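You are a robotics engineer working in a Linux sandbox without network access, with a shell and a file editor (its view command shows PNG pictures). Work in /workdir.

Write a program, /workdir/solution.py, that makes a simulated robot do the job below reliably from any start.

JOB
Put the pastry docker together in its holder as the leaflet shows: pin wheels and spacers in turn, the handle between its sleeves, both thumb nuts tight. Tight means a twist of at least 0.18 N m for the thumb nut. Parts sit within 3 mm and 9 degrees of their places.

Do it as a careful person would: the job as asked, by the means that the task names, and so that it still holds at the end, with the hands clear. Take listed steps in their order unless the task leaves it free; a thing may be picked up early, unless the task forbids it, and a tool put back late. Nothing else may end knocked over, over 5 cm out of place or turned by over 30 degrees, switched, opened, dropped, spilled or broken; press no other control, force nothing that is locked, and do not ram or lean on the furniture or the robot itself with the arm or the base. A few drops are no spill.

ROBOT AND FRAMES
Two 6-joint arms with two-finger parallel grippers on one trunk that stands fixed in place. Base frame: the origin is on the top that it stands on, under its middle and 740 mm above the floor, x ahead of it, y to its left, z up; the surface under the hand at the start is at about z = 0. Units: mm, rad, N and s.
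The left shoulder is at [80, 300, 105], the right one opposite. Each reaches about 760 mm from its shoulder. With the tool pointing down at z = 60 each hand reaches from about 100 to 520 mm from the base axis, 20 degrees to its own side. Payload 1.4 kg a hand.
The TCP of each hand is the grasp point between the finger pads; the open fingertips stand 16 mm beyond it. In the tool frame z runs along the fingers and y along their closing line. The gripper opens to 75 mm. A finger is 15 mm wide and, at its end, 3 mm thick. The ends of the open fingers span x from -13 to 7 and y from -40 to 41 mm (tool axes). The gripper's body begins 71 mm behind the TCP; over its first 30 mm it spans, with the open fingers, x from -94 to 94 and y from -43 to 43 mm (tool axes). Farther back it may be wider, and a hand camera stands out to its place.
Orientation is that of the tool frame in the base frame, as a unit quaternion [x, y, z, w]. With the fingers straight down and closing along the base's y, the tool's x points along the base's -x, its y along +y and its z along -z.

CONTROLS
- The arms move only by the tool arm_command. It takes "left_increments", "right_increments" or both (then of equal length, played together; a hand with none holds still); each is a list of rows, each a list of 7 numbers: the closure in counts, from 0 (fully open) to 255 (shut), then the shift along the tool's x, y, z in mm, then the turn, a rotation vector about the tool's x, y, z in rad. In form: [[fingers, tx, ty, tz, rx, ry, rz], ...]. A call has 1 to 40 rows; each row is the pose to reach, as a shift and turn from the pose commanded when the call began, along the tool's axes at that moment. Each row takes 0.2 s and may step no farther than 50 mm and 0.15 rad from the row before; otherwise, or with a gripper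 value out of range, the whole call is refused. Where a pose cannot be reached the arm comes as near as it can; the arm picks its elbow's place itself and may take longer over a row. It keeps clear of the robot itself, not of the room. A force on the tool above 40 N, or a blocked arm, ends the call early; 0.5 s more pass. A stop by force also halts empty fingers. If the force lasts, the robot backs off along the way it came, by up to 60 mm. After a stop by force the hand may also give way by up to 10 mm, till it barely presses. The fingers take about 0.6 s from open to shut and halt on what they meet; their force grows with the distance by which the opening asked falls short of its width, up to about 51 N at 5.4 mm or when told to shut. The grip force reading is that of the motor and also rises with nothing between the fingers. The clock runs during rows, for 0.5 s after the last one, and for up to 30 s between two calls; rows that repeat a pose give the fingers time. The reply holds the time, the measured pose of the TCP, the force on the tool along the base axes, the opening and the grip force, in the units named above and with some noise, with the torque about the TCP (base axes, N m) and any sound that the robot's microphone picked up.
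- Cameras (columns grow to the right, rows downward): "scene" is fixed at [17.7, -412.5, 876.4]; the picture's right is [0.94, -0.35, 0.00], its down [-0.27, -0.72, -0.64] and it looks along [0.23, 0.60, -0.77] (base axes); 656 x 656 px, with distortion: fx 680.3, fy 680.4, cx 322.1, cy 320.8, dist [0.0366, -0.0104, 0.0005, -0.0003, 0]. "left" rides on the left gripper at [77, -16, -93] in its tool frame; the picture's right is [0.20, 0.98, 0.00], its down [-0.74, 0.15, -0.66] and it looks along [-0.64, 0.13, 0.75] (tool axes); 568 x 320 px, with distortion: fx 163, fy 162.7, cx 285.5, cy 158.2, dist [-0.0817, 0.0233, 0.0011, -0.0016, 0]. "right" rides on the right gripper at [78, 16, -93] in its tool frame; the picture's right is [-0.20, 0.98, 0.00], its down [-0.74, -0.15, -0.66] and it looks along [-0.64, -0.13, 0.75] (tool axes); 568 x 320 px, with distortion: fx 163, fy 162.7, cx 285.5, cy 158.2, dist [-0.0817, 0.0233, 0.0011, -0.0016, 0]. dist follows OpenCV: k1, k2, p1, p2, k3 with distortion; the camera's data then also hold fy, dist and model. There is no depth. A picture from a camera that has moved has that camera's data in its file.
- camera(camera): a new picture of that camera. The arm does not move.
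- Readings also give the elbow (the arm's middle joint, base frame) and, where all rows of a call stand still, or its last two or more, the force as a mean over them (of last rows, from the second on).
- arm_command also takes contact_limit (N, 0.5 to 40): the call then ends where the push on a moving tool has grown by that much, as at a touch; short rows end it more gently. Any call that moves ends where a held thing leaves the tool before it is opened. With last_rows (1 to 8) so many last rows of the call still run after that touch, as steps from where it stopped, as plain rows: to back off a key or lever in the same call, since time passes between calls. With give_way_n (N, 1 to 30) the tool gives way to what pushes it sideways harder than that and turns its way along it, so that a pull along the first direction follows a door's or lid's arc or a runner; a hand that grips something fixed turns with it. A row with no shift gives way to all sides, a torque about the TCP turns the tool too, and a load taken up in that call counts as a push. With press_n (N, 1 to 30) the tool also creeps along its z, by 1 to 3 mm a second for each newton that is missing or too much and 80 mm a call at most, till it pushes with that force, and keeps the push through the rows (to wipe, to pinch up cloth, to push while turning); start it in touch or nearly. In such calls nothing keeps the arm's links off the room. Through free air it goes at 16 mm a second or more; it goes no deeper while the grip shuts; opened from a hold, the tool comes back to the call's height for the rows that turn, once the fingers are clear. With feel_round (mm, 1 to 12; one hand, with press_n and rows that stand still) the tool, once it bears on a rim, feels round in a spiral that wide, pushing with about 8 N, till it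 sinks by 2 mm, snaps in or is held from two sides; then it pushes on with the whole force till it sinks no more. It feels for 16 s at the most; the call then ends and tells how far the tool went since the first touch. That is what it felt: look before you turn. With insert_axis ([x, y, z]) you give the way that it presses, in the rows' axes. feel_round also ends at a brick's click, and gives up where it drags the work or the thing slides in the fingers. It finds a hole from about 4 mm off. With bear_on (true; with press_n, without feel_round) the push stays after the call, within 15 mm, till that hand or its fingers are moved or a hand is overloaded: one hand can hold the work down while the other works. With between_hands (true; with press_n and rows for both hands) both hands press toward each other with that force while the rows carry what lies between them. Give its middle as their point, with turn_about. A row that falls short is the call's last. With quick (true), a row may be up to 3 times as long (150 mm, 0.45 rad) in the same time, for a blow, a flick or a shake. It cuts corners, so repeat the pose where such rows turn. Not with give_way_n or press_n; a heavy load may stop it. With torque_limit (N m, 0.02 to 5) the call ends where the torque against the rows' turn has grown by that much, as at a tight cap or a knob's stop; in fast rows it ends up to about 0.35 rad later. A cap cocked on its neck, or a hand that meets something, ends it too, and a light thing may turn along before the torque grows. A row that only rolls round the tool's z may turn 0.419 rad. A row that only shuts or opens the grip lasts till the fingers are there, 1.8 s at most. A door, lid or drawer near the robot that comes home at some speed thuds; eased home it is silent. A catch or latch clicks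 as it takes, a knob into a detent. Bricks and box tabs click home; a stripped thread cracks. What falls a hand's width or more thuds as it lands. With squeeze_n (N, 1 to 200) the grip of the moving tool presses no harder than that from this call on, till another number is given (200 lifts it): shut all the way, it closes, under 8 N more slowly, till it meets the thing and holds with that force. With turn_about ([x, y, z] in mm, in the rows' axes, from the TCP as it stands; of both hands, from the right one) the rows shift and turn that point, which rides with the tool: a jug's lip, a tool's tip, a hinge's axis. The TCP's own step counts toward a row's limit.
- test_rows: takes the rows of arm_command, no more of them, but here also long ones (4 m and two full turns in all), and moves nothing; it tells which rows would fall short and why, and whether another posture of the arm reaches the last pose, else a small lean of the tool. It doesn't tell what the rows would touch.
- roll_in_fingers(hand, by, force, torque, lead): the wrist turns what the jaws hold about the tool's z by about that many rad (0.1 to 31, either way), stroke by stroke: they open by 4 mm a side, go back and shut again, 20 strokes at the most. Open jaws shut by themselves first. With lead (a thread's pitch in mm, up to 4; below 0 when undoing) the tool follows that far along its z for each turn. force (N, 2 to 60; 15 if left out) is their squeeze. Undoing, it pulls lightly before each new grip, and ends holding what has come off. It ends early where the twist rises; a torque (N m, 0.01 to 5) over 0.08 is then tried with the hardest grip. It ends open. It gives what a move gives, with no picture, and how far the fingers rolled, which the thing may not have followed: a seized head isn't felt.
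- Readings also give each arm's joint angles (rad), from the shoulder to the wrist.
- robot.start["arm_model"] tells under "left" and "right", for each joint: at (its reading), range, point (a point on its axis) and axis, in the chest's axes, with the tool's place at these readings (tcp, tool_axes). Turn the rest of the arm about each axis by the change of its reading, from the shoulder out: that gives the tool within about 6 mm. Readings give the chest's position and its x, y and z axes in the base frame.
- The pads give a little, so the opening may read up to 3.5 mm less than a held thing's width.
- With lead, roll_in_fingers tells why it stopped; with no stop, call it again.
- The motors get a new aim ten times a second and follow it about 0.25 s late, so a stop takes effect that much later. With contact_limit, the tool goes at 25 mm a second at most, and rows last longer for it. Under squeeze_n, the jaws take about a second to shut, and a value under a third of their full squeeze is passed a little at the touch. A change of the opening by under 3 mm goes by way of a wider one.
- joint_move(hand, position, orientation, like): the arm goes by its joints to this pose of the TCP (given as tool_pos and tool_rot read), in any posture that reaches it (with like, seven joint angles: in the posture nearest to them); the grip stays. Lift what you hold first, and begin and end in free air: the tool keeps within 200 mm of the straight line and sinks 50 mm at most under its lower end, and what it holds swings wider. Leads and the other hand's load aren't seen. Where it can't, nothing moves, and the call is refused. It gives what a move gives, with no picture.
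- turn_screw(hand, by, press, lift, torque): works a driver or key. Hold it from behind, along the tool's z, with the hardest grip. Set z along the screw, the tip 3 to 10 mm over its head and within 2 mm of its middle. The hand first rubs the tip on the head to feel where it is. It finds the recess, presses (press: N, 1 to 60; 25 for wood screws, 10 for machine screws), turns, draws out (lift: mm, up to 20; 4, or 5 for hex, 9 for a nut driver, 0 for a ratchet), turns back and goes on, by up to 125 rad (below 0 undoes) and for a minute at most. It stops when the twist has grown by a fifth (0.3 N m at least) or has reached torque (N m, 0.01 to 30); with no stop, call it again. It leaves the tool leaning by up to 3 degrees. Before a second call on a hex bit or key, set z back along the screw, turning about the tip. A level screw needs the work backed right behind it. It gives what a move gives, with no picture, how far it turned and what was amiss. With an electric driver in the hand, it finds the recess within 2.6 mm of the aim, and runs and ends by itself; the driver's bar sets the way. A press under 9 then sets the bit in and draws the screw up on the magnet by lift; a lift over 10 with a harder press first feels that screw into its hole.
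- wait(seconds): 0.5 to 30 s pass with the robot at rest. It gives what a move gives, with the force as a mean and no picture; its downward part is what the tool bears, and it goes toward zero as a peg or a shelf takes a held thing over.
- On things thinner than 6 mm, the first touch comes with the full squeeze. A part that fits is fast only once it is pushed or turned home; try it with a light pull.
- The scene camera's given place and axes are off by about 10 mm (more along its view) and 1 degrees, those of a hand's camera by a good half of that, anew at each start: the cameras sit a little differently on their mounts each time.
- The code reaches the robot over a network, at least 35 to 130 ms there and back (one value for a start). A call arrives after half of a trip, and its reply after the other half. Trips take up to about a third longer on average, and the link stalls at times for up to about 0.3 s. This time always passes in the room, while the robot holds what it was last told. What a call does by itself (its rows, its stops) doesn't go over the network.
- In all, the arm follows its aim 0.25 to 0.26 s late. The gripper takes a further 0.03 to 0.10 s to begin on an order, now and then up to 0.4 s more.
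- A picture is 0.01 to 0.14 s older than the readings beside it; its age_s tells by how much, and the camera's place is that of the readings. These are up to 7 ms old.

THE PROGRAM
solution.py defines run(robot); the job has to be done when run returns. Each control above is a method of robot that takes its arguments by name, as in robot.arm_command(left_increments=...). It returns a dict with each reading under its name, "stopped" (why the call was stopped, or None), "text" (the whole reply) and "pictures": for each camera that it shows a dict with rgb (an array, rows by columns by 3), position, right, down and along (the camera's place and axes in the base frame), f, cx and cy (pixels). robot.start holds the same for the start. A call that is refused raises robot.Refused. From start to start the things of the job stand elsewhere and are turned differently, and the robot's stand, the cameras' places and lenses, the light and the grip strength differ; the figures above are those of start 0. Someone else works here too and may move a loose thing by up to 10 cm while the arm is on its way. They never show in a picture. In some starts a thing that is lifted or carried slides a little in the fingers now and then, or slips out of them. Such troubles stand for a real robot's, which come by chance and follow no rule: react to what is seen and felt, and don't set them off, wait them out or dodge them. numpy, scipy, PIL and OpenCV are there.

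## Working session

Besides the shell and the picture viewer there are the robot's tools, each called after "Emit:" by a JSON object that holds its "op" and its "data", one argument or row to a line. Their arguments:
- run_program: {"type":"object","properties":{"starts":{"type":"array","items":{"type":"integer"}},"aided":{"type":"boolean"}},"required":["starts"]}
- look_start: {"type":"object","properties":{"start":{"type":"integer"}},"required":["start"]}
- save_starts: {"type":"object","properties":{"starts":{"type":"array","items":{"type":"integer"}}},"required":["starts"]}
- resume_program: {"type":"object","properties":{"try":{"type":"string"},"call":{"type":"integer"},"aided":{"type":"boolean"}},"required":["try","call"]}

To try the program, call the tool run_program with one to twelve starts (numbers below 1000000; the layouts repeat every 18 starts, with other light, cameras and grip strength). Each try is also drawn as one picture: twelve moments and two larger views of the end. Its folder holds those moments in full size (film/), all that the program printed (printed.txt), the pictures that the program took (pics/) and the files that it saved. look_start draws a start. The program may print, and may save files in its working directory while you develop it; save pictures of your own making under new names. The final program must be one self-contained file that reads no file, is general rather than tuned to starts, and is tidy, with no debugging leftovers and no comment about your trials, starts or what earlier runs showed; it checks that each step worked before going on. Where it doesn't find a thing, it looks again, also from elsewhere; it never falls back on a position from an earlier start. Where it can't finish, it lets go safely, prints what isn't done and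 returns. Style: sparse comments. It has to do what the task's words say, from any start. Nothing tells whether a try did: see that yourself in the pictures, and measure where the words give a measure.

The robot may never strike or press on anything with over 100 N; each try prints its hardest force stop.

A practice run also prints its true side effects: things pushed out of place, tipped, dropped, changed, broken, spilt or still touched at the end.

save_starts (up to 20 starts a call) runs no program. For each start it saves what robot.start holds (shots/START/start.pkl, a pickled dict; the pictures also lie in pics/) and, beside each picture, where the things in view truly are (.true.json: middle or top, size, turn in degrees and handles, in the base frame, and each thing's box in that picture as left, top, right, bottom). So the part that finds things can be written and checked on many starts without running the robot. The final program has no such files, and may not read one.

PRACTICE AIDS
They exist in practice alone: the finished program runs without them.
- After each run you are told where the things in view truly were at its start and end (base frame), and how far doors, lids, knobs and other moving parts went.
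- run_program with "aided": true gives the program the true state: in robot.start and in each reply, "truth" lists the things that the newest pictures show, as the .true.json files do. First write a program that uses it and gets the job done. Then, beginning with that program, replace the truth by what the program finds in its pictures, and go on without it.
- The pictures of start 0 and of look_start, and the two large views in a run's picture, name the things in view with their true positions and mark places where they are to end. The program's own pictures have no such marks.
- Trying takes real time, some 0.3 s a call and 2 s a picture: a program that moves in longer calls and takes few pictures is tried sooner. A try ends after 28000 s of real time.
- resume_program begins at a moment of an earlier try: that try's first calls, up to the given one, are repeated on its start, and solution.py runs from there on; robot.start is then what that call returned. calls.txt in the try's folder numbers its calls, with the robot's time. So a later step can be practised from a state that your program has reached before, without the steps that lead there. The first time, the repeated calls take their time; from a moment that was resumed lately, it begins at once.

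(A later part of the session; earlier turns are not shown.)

View /workdir/v/m0.png

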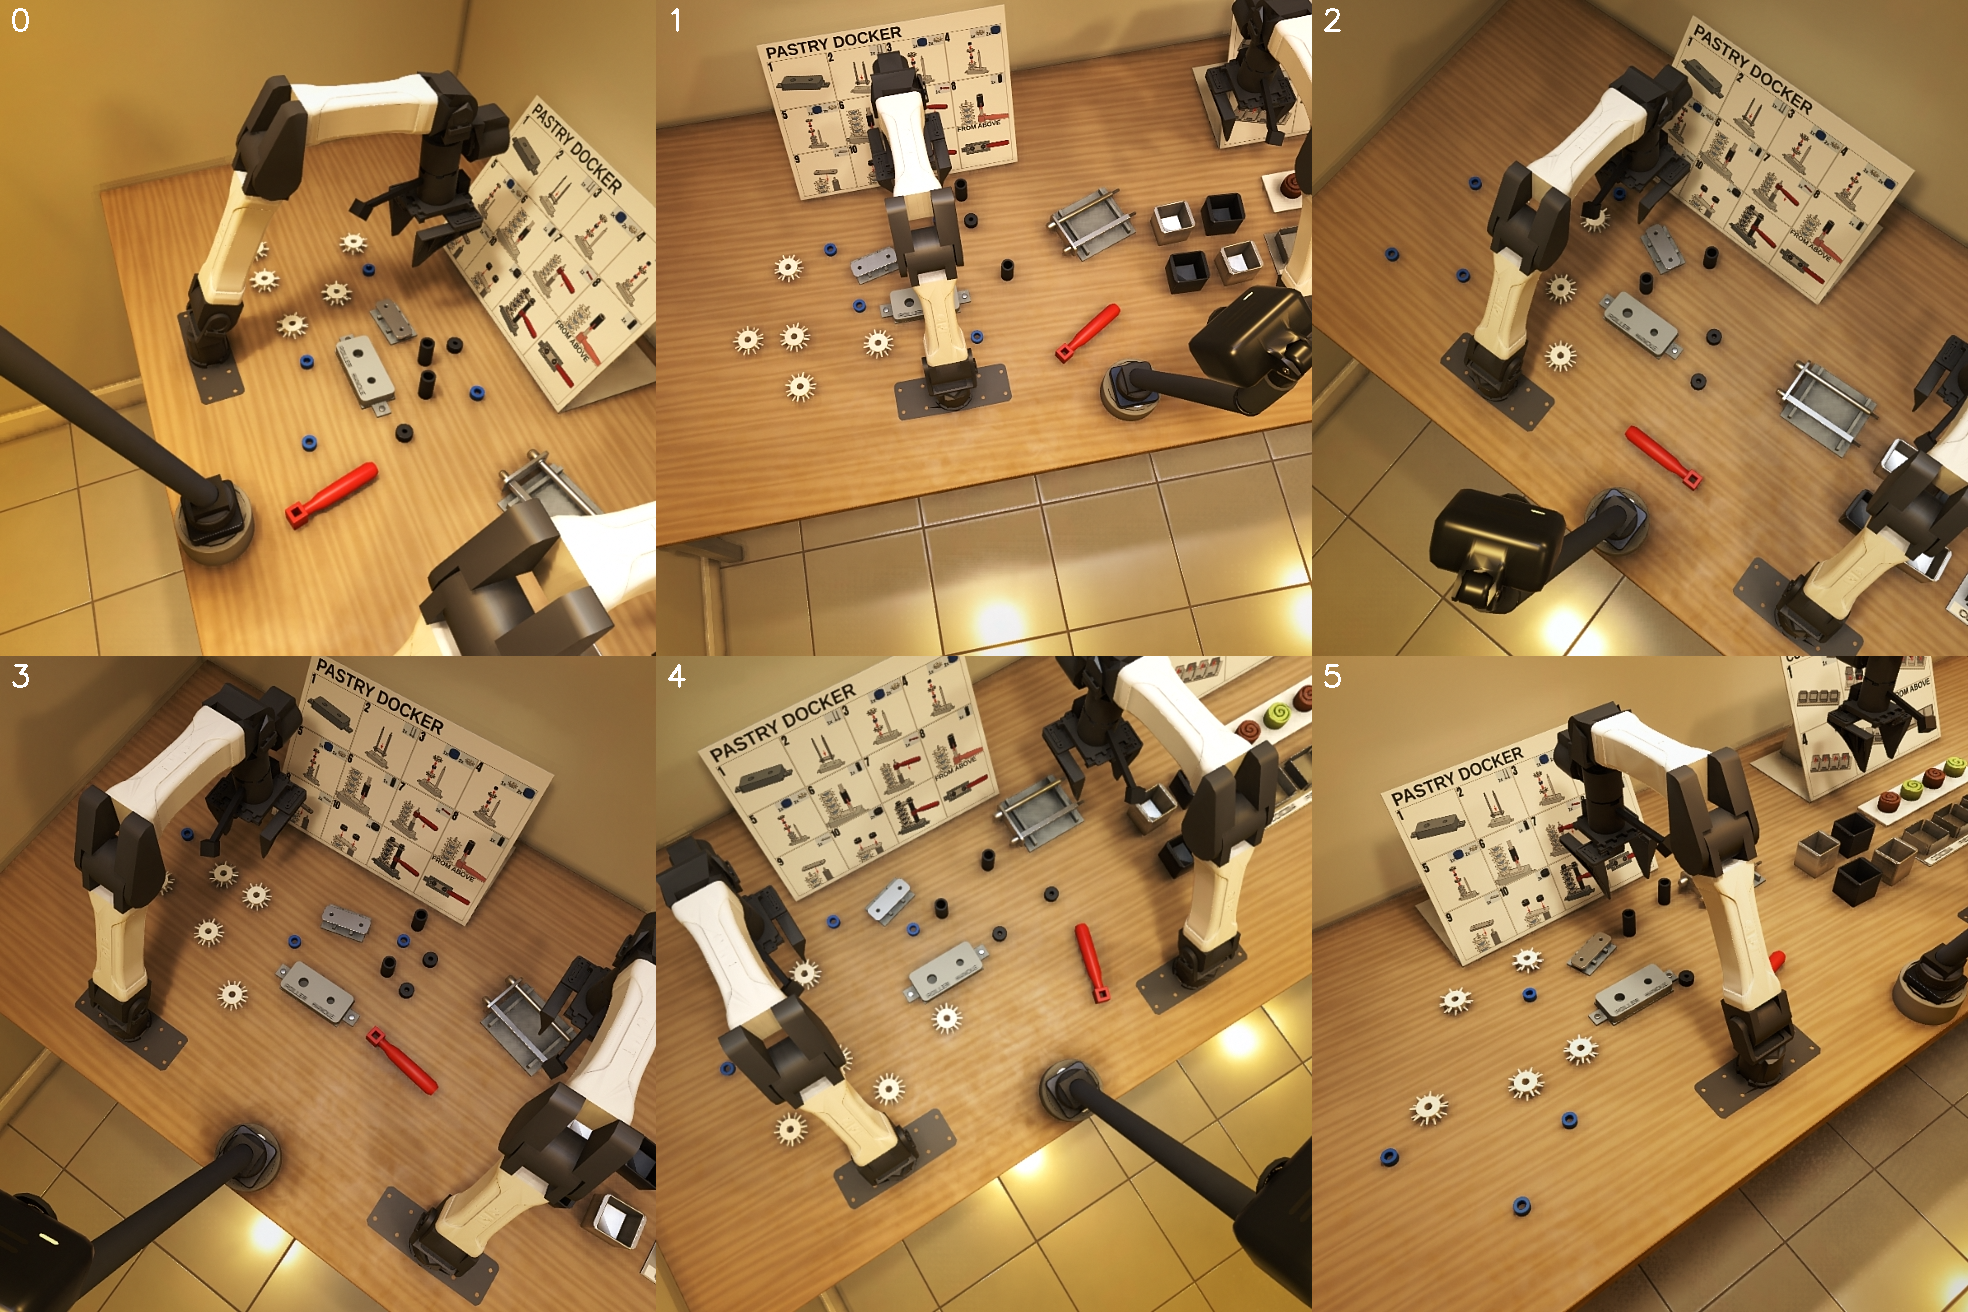

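View /workdir/v/m1.png

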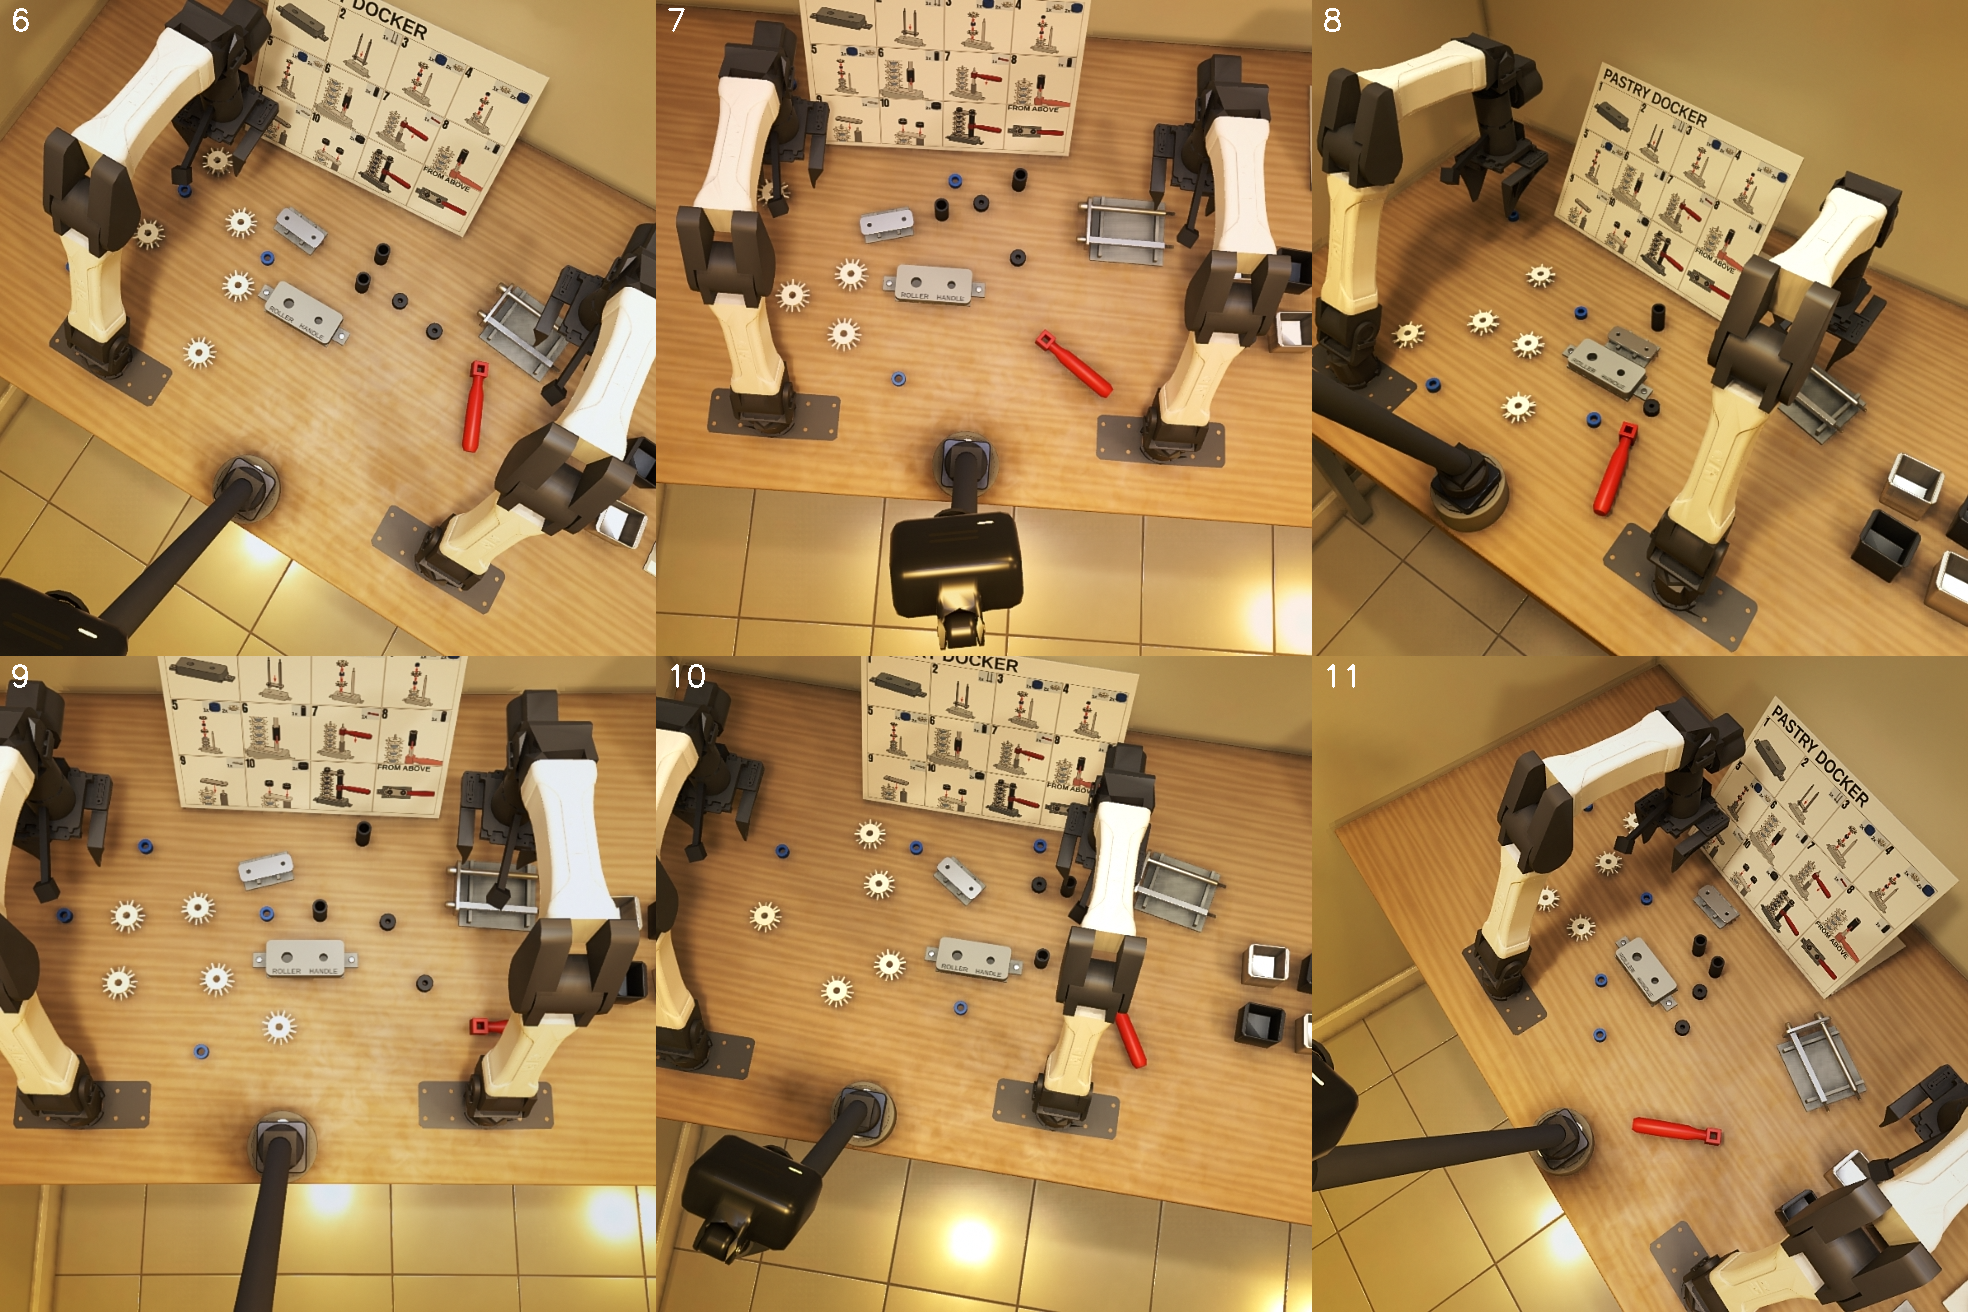

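View /workdir/v/m2.png

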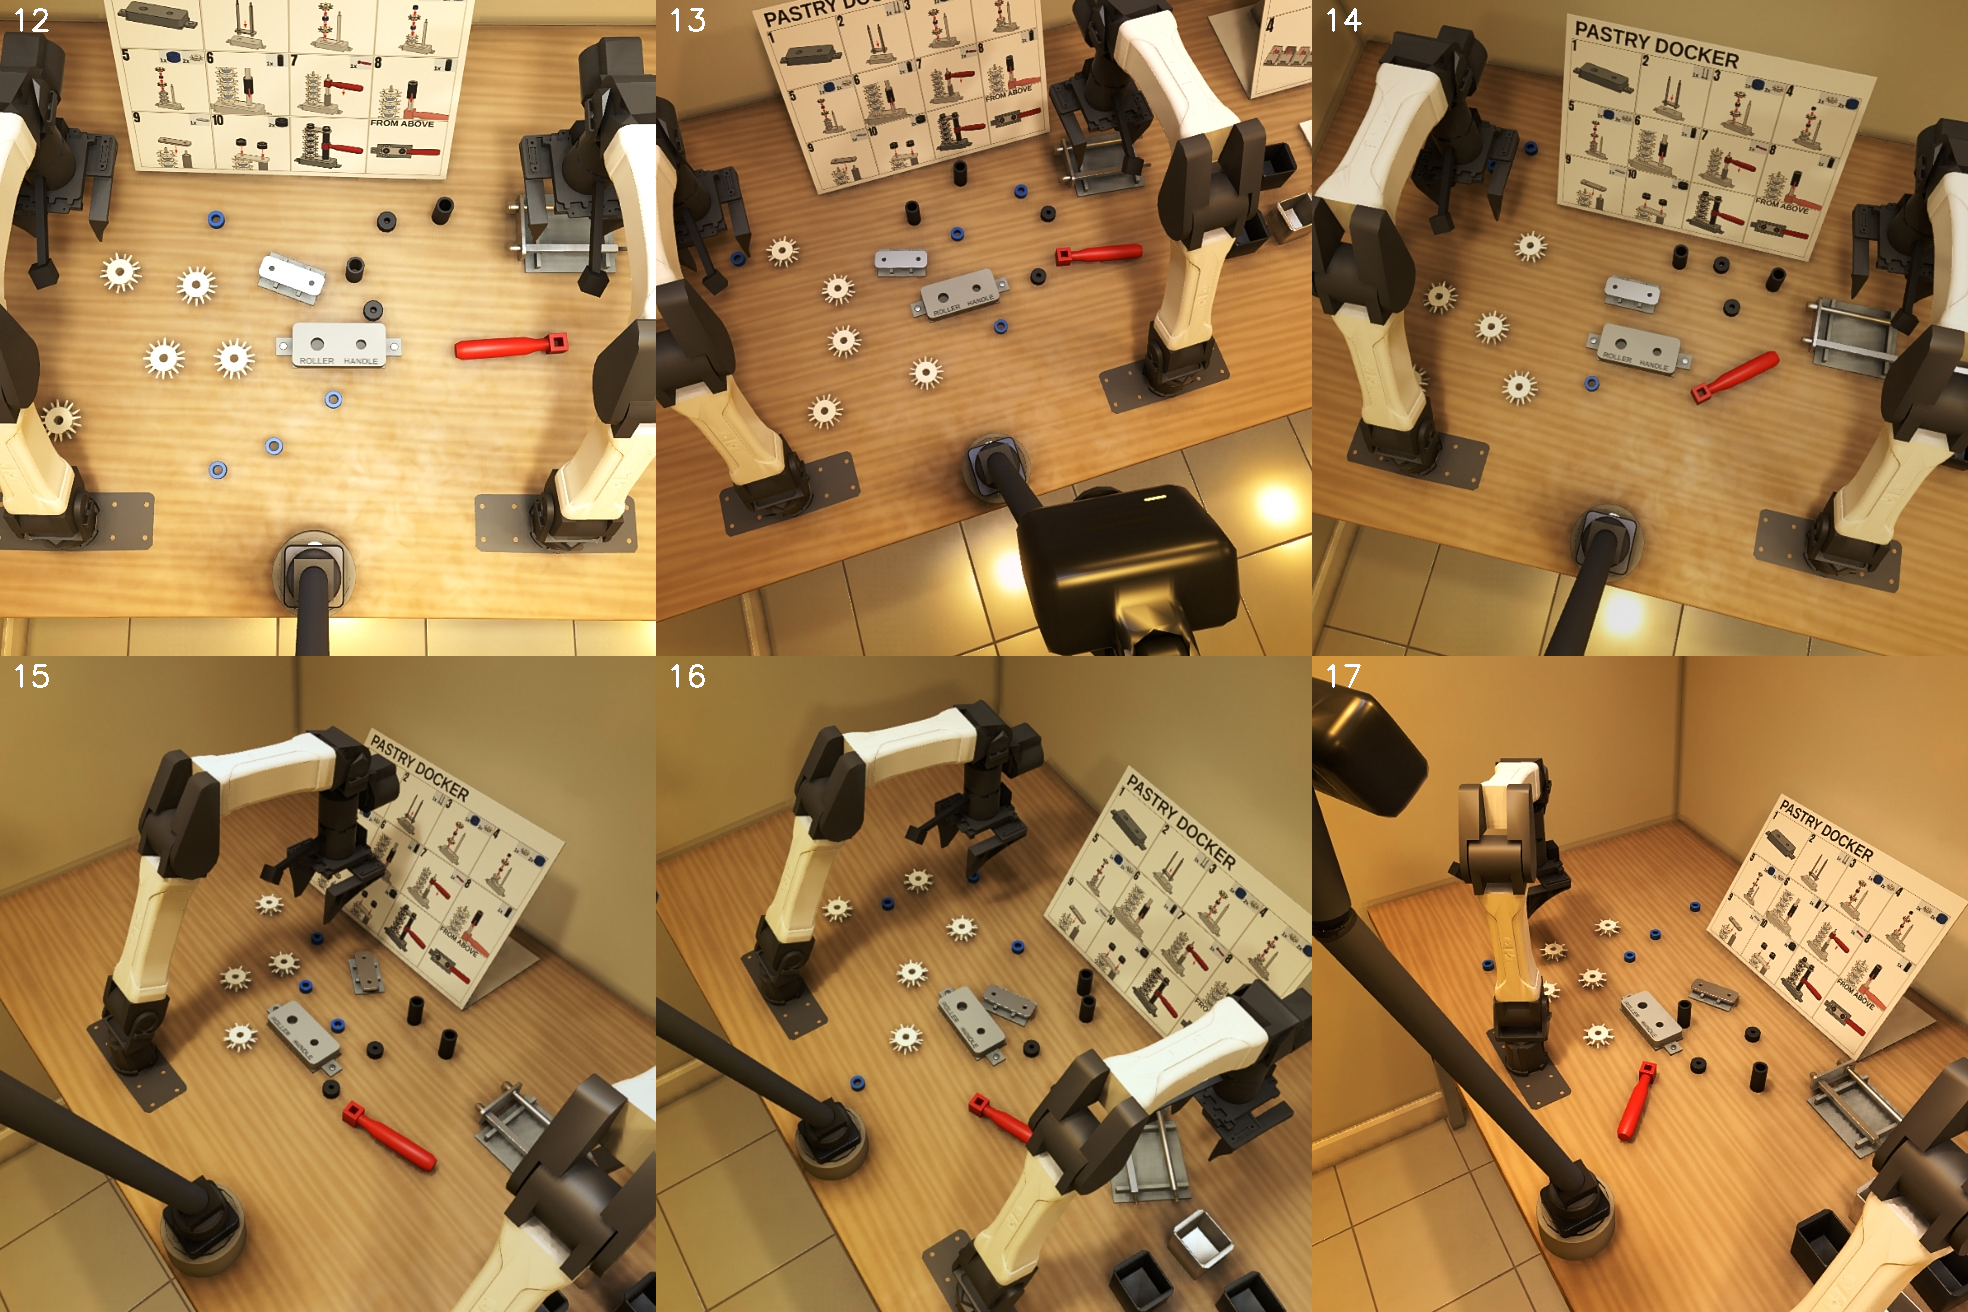

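```bash
cd /workdir; python3 -c "
import pickle,numpy as np,cv2,json
def crop(s,c,x0,y0,x1,y1,k):
    d=pickle.load(open(f'shots/{s}/start.pkl','rb'))
    im=d['pictures'][c]['rgb'][:,:,::-1]
    return cv2.resize(im[y0:y1,x0:x1],None,fx=k,fy=k,interpolation=cv2.INTER_CUBIC)
cv2.imwrite('v/a.png',crop(12,'scene',100,0,480,190,4))
cv2.imwrite('v/b.png',crop(12,'scene',80,180,656,490,3))
ims=[]
for s in [4,6,7,3,13,9,12,14]:
    ims.append(crop(s,'right',0,0,568,320,1.5))
cv2.imwrite('v/c.png',np.vstack([np.hstack(ims[i:i+2]) for i in range(0,8,2)]))
"
```

```text
(no output)
```

View /workdir/v/a.png

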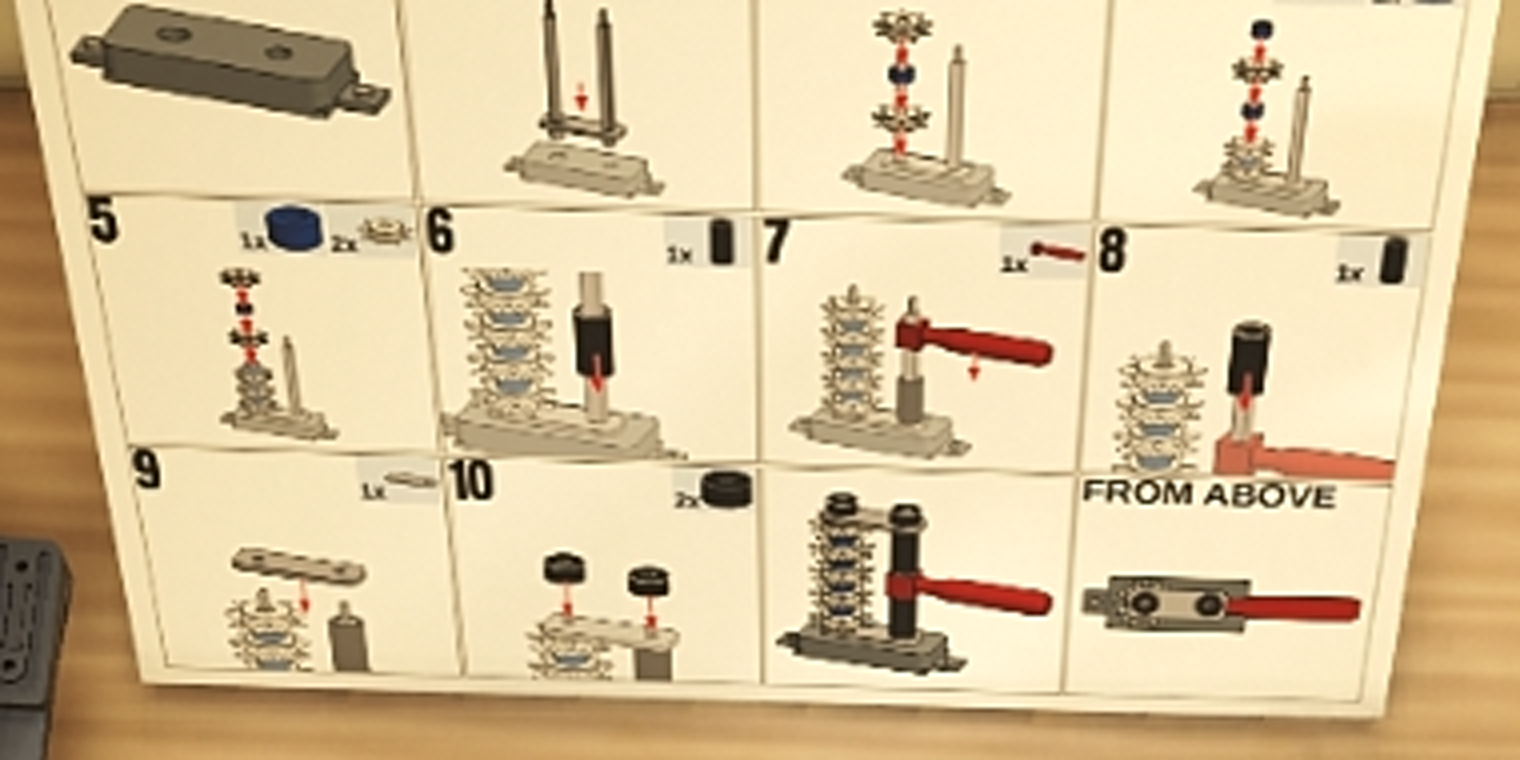

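View /workdir/v/b.png

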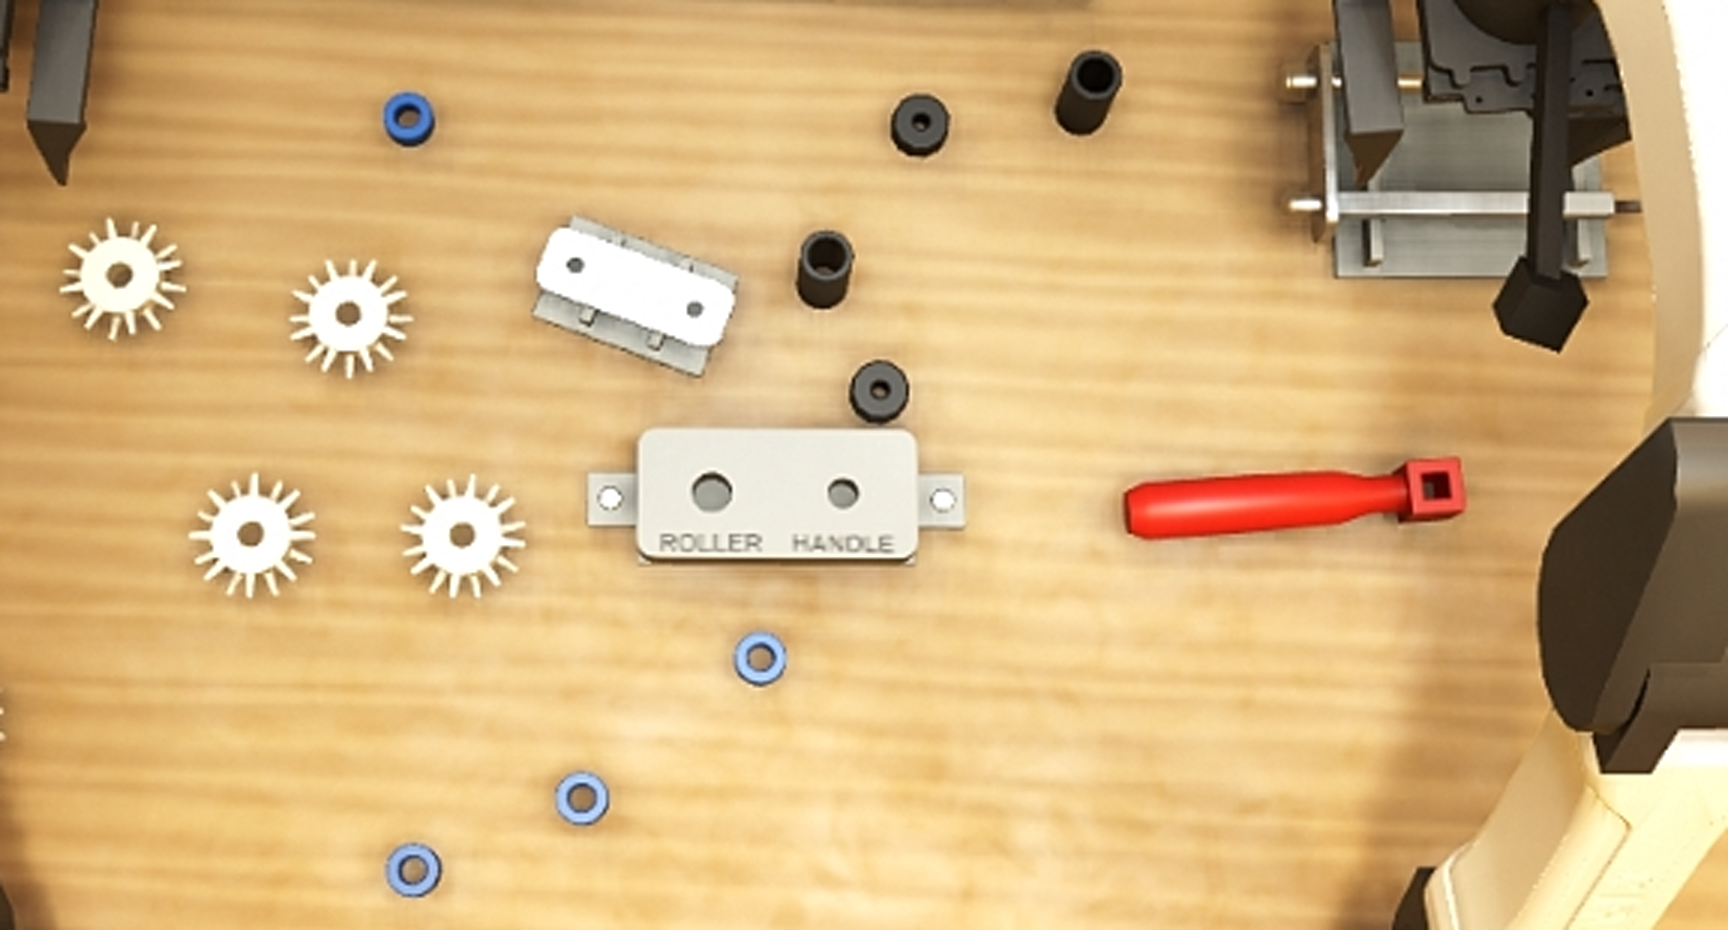

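View /workdir/v/c.png

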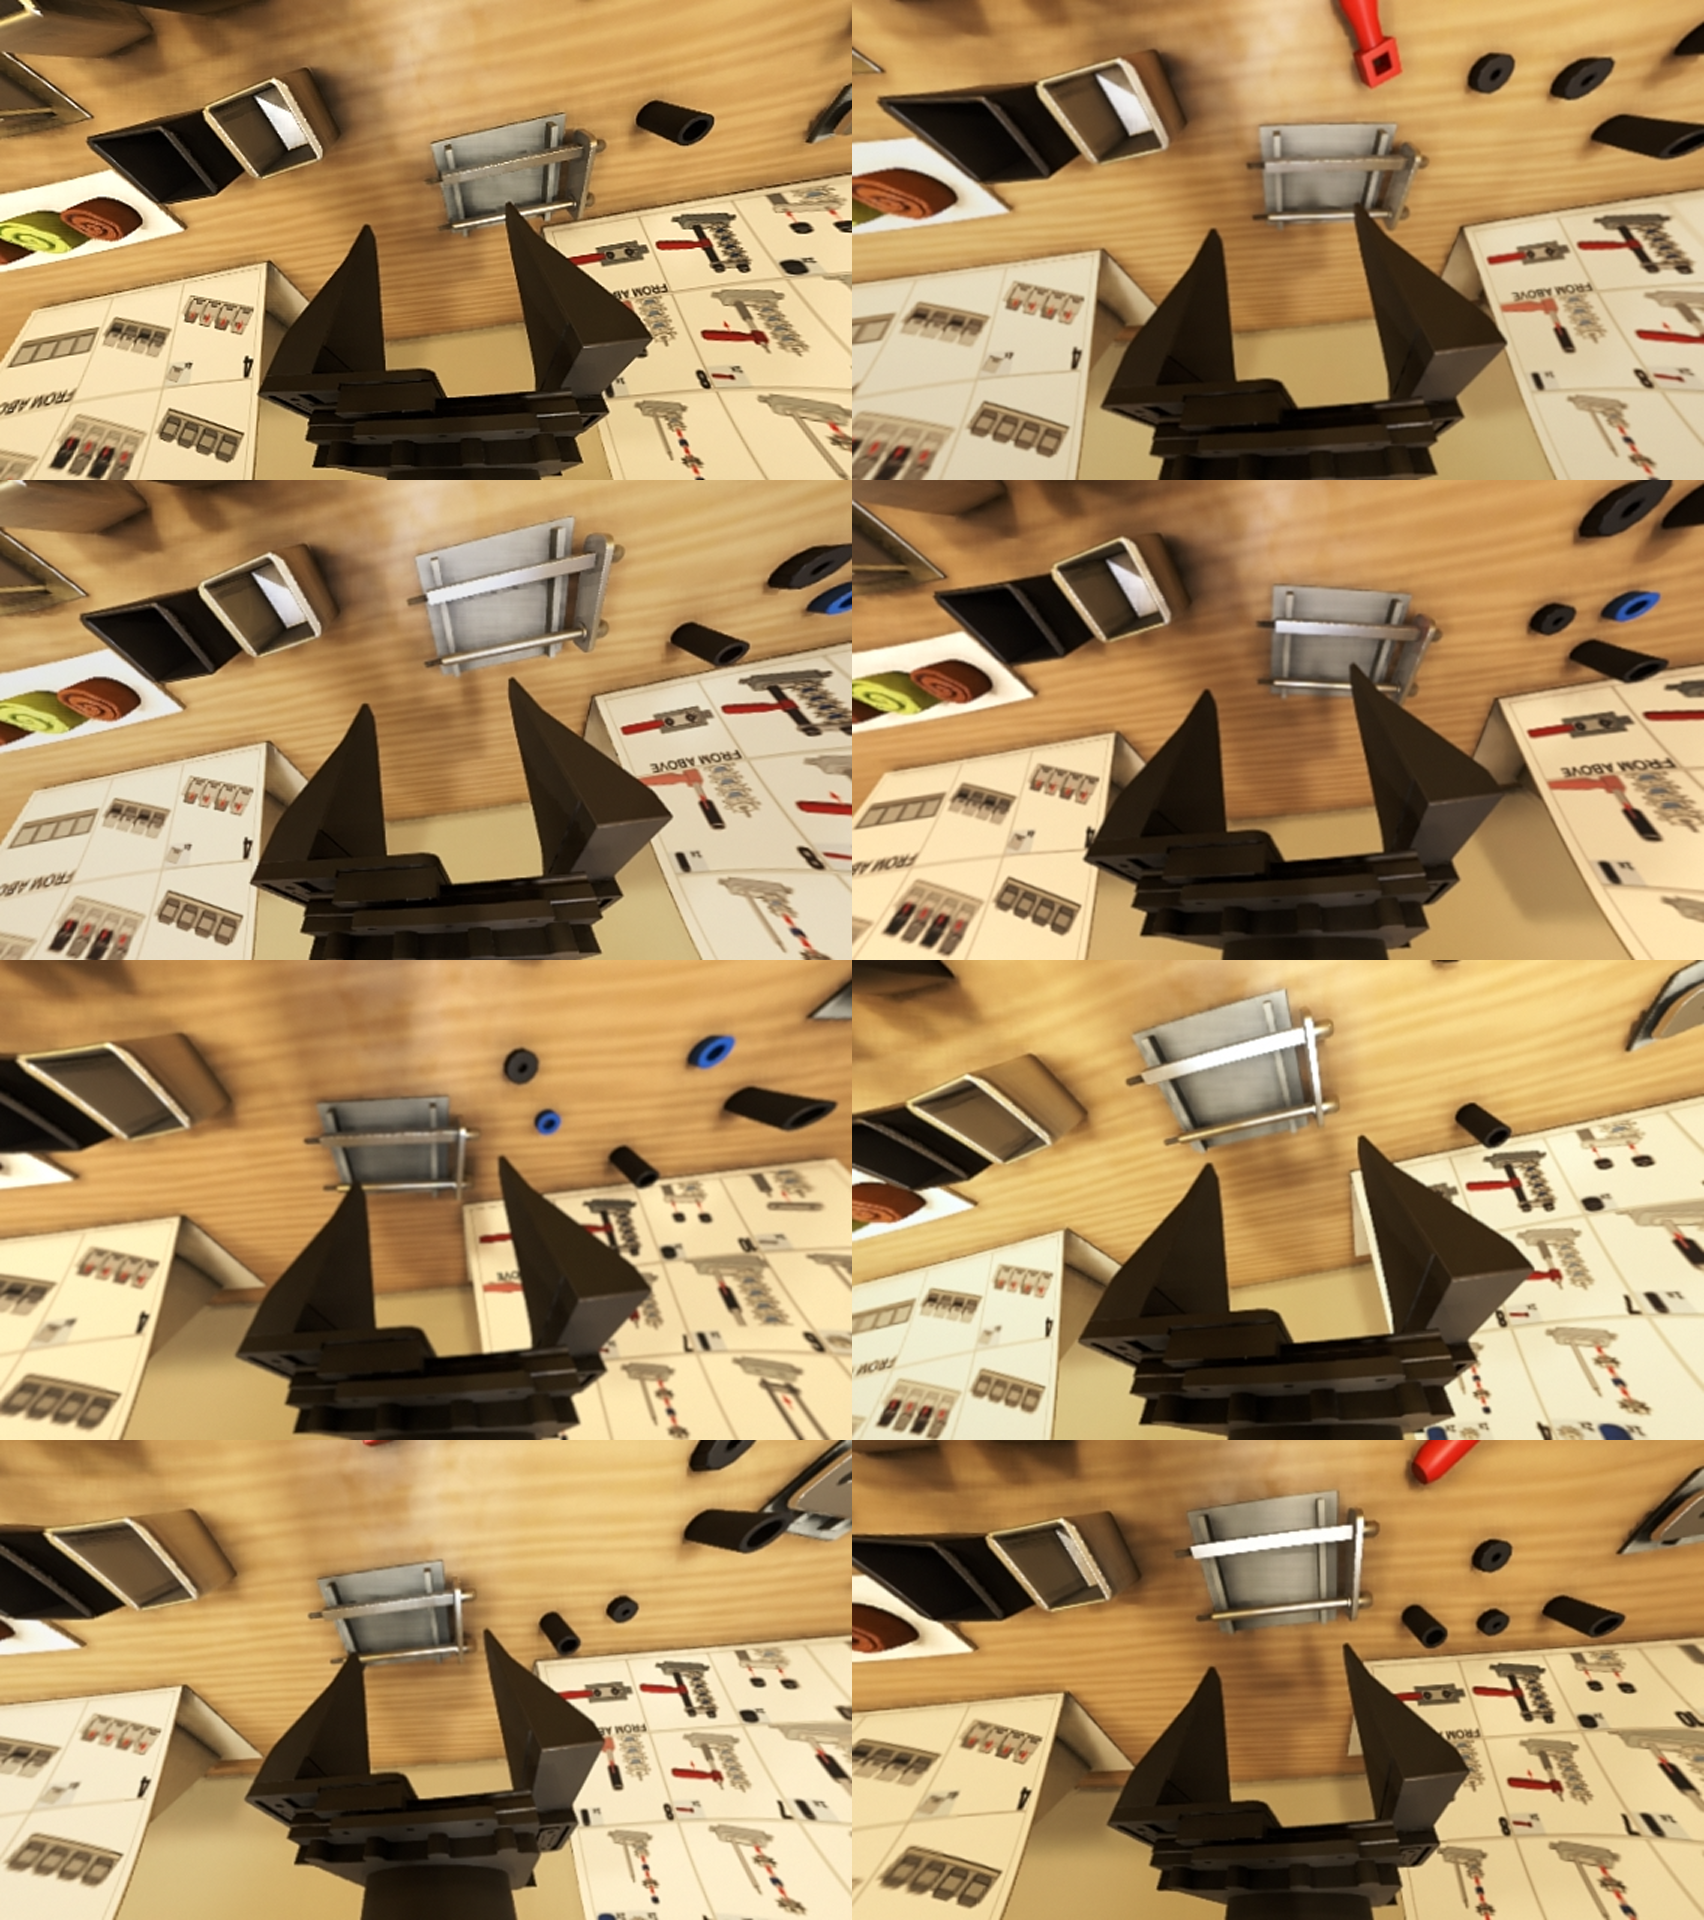

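```bash
cd /workdir; python3 -c "
import pickle,numpy as np
from scipy.spatial.transform import Rotation as Ro
np.set_printoptions(precision=3,suppress=True,linewidth=200)
for s in range(18):
    d=pickle.load(open(f'shots/{s}/start.pkl','rb'))
    for h in ['left','right']:
        R=Ro.from_quat(d[h+'_tool_rot']).as_matrix();p=np.array(d[h+'_tool_pos']);c=d['pictures'][h]
        print(s,h,R.T@(c['position']-p),R.T@c['along'],R.T@c['right'],c['f'],c['fy'],c['cx'],c['cy'],c['dist'])
d=pickle.load(open(f'shots/17/start.pkl','rb'));print(d['text']);print(d['arm_model'])
"
```

```text
0 left [ 78.231 -15.73  -93.269] [-0.643  0.133  0.754] [0.204 0.979 0.001] 163.0 162.7 285.5 158.2 [-0.082  0.023  0.001 -0.002  0.   ]
0 right [ 78.238  15.664 -93.725] [-0.644 -0.132  0.753] [-0.2    0.98   0.001] 163.0 162.7 285.5 158.2 [-0.082  0.023  0.001 -0.002  0.   ]
1 left [ 77.091 -15.42  -93.178] [-0.643  0.132  0.754] [0.201 0.98  0.001] 163.0 162.7 285.5 158.2 [-0.082  0.023  0.001 -0.002  0.   ]
1 right [ 78.4    17.556 -92.744] [-0.641 -0.135  0.755] [-0.204  0.979  0.002] 163.0 162.7 285.5 158.2 [-0.082  0.023  0.001 -0.002  0.   ]
2 left [ 78.108 -16.759 -93.303] [-0.643  0.133  0.754] [ 0.202  0.979 -0.001] 163.0 162.7 285.5 158.2 [-0.082  0.023  0.001 -0.002  0.   ]
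2 right [ 77.784  15.016 -93.466] [-0.641 -0.133  0.756] [-0.202  0.979  0.001] 163.0 162.7 285.5 158.2 [-0.082  0.023  0.001 -0.002  0.   ]
3 left [ 77.848 -17.217 -93.287] [-0.644  0.132  0.753] [0.201 0.98  0.   ] 163.0 162.7 285.5 158.2 [-0.082  0.023  0.001 -0.002  0.   ]
3 right [ 76.47   14.919 -93.401] [-0.644 -0.135  0.753] [-0.204  0.979  0.002] 163.0 162.7 285.5 158.2 [-0.082  0.023  0.001 -0.002  0.   ]
4 left [ 77.489 -16.917 -93.356] [-0.643  0.131  0.754] [0.201 0.98  0.002] 163.0 162.7 285.5 158.2 [-0.082  0.023  0.001 -0.002  0.   ]
4 right [ 76.442  14.821 -93.594] [-0.644 -0.137  0.753] [-0.204  0.979  0.004] 163.0 162.7 285.5 158.2 [-0.082  0.023  0.001 -0.002  0.   ]
5 left [ 76.759 -16.033 -93.376] [-0.643  0.134  0.754] [ 0.202  0.979 -0.001] 163.0 162.7 285.5 158.2 [-0.082  0.023  0.001 -0.002  0.   ]
5 right [ 70.759  15.904 -86.478] [-0.643 -0.133  0.754] [-0.203  0.979 -0.001] 163.0 162.7 285.5 158.2 [-0.082  0.023  0.001 -0.002  0.   ]
6 left [ 77.061 -17.019 -93.441] [-0.642  0.132  0.755] [0.203 0.979 0.002] 163.0 162.7 285.5 158.2 [-0.082  0.023  0.001 -0.002  0.   ]
6 right [ 76.35   15.782 -93.416] [-0.643 -0.134  0.754] [-0.201  0.979  0.002] 163.0 162.7 285.5 158.2 [-0.082  0.023  0.001 -0.002  0.   ]
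7 left [ 77.061 -16.818 -93.242] [-0.644  0.134  0.753] [ 0.204  0.979 -0.001] 163.0 162.7 285.5 158.2 [-0.082  0.023  0.001 -0.002  0.   ]
7 right [ 76.245  15.82  -93.19 ] [-0.644 -0.132  0.753] [-0.201  0.98  -0.   ] 163.0 162.7 285.5 158.2 [-0.082  0.023  0.001 -0.002  0.   ]
8 left [ 78.059 -15.816 -93.25 ] [-0.642  0.133  0.755] [ 0.202  0.979 -0.001] 163.0 162.7 285.5 158.2 [-0.082  0.023  0.001 -0.002  0.   ]
8 right [ 78.626  15.46  -93.426] [-0.643 -0.133  0.754] [-0.202  0.979  0.   ] 163.0 162.7 285.5 158.2 [-0.082  0.023  0.001 -0.002  0.   ]
9 left [ 76.29  -15.494 -93.206] [-0.642  0.132  0.756] [ 0.202  0.98  -0.   ] 163.0 162.7 285.5 158.2 [-0.082  0.023  0.001 -0.002  0.   ]
9 right [ 78.895  17.856 -91.816] [-0.643 -0.133  0.754] [-0.203  0.979 -0.   ] 163.0 162.7 285.5 158.2 [-0.082  0.023  0.001 -0.002  0.   ]
10 left [ 78.741 -16.472 -93.309] [-0.642  0.134  0.755] [ 0.203  0.979 -0.001] 163.0 162.7 285.5 158.2 [-0.082  0.023  0.001 -0.002  0.   ]
10 right [ 78.501  14.687 -93.073] [-0.643 -0.133  0.754] [-0.202  0.979  0.001] 163.0 162.7 285.5 158.2 [-0.082  0.023  0.001 -0.002  0.   ]
11 left [ 78.145 -15.903 -93.262] [-0.643  0.135  0.753] [ 0.204  0.979 -0.002] 163.0 162.7 285.5 158.2 [-0.082  0.023  0.001 -0.002  0.   ]
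11 right [ 78.806  16.043 -93.386] [-0.645 -0.131  0.753] [-0.202  0.98  -0.002] 163.0 162.7 285.5 158.2 [-0.082  0.023  0.001 -0.002  0.   ]
12 left [ 77.887 -16.53  -93.493] [-0.642  0.133  0.755] [ 0.201  0.98  -0.002] 163.0 162.7 285.5 158.2 [-0.082  0.023  0.001 -0.002  0.   ]
12 right [ 77.09   14.924 -93.37 ] [-0.643 -0.134  0.754] [-0.206  0.979 -0.002] 163.0 162.7 285.5 158.2 [-0.082  0.023  0.001 -0.002  0.   ]
13 left [ 76.893 -16.021 -93.277] [-0.643  0.134  0.754] [0.204 0.979 0.   ] 163.0 162.7 285.5 158.2 [-0.082  0.023  0.001 -0.002  0.   ]
13 right [ 77.269  17.078 -93.466] [-0.643 -0.133  0.754] [-0.202  0.979  0.001] 163.0 162.7 285.5 158.2 [-0.082  0.023  0.001 -0.002  0.   ]
14 left [ 78.327 -16.073 -93.351] [-0.643  0.133  0.755] [0.203 0.979 0.   ] 163.0 162.7 285.5 158.2 [-0.082  0.023  0.001 -0.002  0.   ]
14 right [ 77.795  15.22  -93.668] [-0.642 -0.133  0.755] [-0.203  0.979  0.   ] 163.0 162.7 285.5 158.2 [-0.082  0.023  0.001 -0.002  0.   ]
15 left [ 78.375 -15.46  -93.395] [-0.643  0.134  0.754] [ 0.203  0.979 -0.   ] 163.0 162.7 285.5 158.2 [-0.082  0.023  0.001 -0.002  0.   ]
15 right [ 78.872  16.115 -93.611] [-0.642 -0.133  0.755] [-0.2    0.98   0.002] 163.0 162.7 285.5 158.2 [-0.082  0.023  0.001 -0.002  0.   ]
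16 left [ 78.162 -17.129 -93.179] [-0.644  0.133  0.754] [0.203 0.979 0.001] 163.0 162.7 285.5 158.2 [-0.082  0.023  0.001 -0.002  0.   ]
16 right [ 76.874  14.674 -93.235] [-0.644 -0.135  0.753] [-0.203  0.979  0.002] 163.0 162.7 285.5 158.2 [-0.082  0.023  0.001 -0.002  0.   ]
17 left [ 78.142 -16.742 -93.226] [-0.644  0.133  0.753] [ 0.202  0.979 -0.   ] 163.0 162.7 285.5 158.2 [-0.082  0.023  0.001 -0.002  0.   ]
17 right [ 77.356  14.725 -93.281] [-0.645 -0.135  0.753] [-0.203  0.979  0.002] 163.0 162.7 285.5 158.2 [-0.082  0.023  0.001 -0.002  0.   ]
time: 0.0
left_tool_pos: [158.6, 539.9, 131.9]
left_tool_rot: [-0.002, 1.0, 0.004, -0.002]
left_contact_force: [0.2, 0.5, -0.1]
left_wrist_torque: [-0.01, 0.02, -0.01]
left_grip_width: 74.8
left_finger_force: 0.1
left_joint angles: [-1.03, 0.021, 0.0, 1.778, 1.337, 1.58, -1.026]
left_elbow: [71.9, 319.5, 368.7]
right_tool_pos: [399.2, -298.3, 131.1]
right_tool_rot: [-0.003, 1.0, 0.003, 0.003]
right_contact_force: [-1.6, -0.9, -0.2]
right_wrist_torque: [0.01, -0.01, -0.01]
right_grip_width: 75.0
right_finger_force: 0.1
right_joint angles: [0.003, 0.435, 0.0, 1.271, 1.431, 1.566, -0.003]
right_elbow: [190.5, -299.2, 345.4]
chest position: [-0.1, 0.1, 105.0]
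chest axes: [[1.0, 0.0, 0.0], [0.0, 1.0, 0.0], [0.0, 0.0, 1.0]]
{'left': {'at': [-1.03027, 0.02094, 0.0, 1.77814, 1.33657, 1.579, -1.02678], 'range': [[-2.58309, 3.01942], [-1.53589, 2.05949], [0.0, 0.0], [0.03491, 3.05433], [-1.53589, 1.53589], [0.03491, 3.10669], [-2.05949, 2.05949]], 'point': [[60.0, 300.0, -40.9], [70.3, 317.1, 0.0], [70.3, 317.1, 0.0], [73.1, 321.9, 264.0], [202.9, 538.1, 267.0], [223.5, 572.4, 193.2], [203.0, 538.9, 157.7]], 'axis': [[0.0, 0.0, -1.0], [-0.8575, 0.5145, 0.0], [0.0, 0.0, 0.0], [-0.8575, 0.5145, 0.0], [-0.8575, 0.5145, 0.0], [0.5145, 0.8574, 0.0061], [0.0039, -0.0094, 0.9999]], 'slides': [False, False, False, False, False, False, False], 'tcp': [158.5, 539.9, 26.9], 'tool_axes': [[-1.0, -0.0035, 0.0038], [-0.0035, 1.0, 0.0095], [-0.0039, 0.0094, -0.9999]]}, 'right': {'at': [0.00314, 0.43389, 0.0, 1.27025, 1.43082, 1.56591, -0.00349], 'range': [[-2.58309, 3.01942], [-1.53589, 2.05949], [0.0, 0.0], [0.03491, 3.05433], [-1.53589, 1.53589], [0.03491, 3.10669], [-2.05949, 2.05949]], 'point': [[60.0, -300.0, -40.9], [80.0, -299.9, 0.0], [80.0, -299.9, 0.0], [191.0, -299.6, 239.6], [441.8, -298.8, 266.5], [481.8, -298.7, 192.7], [442.5, -298.6, 157.2]], 'axis': [[0.0, 0.0, 1.0], [-0.0032, 1.0, 0.0], [0.0, 0.0, 0.0], [-0.0032, 1.0, 0.0], [-0.0032, 1.0, 0.0], [-1.0, -0.0032, -0.0067], [0.0067, 0.0048, -1.0]], 'slides': [False, False, False, False, False, False, False], 'tcp': [399.4, -298.3, 25.9], 'tool_axes': [[-1.0, -0.0067, -0.0067], [-0.0068, 1.0, 0.0048], [0.0067, 0.0048, -1.0]]}}
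```

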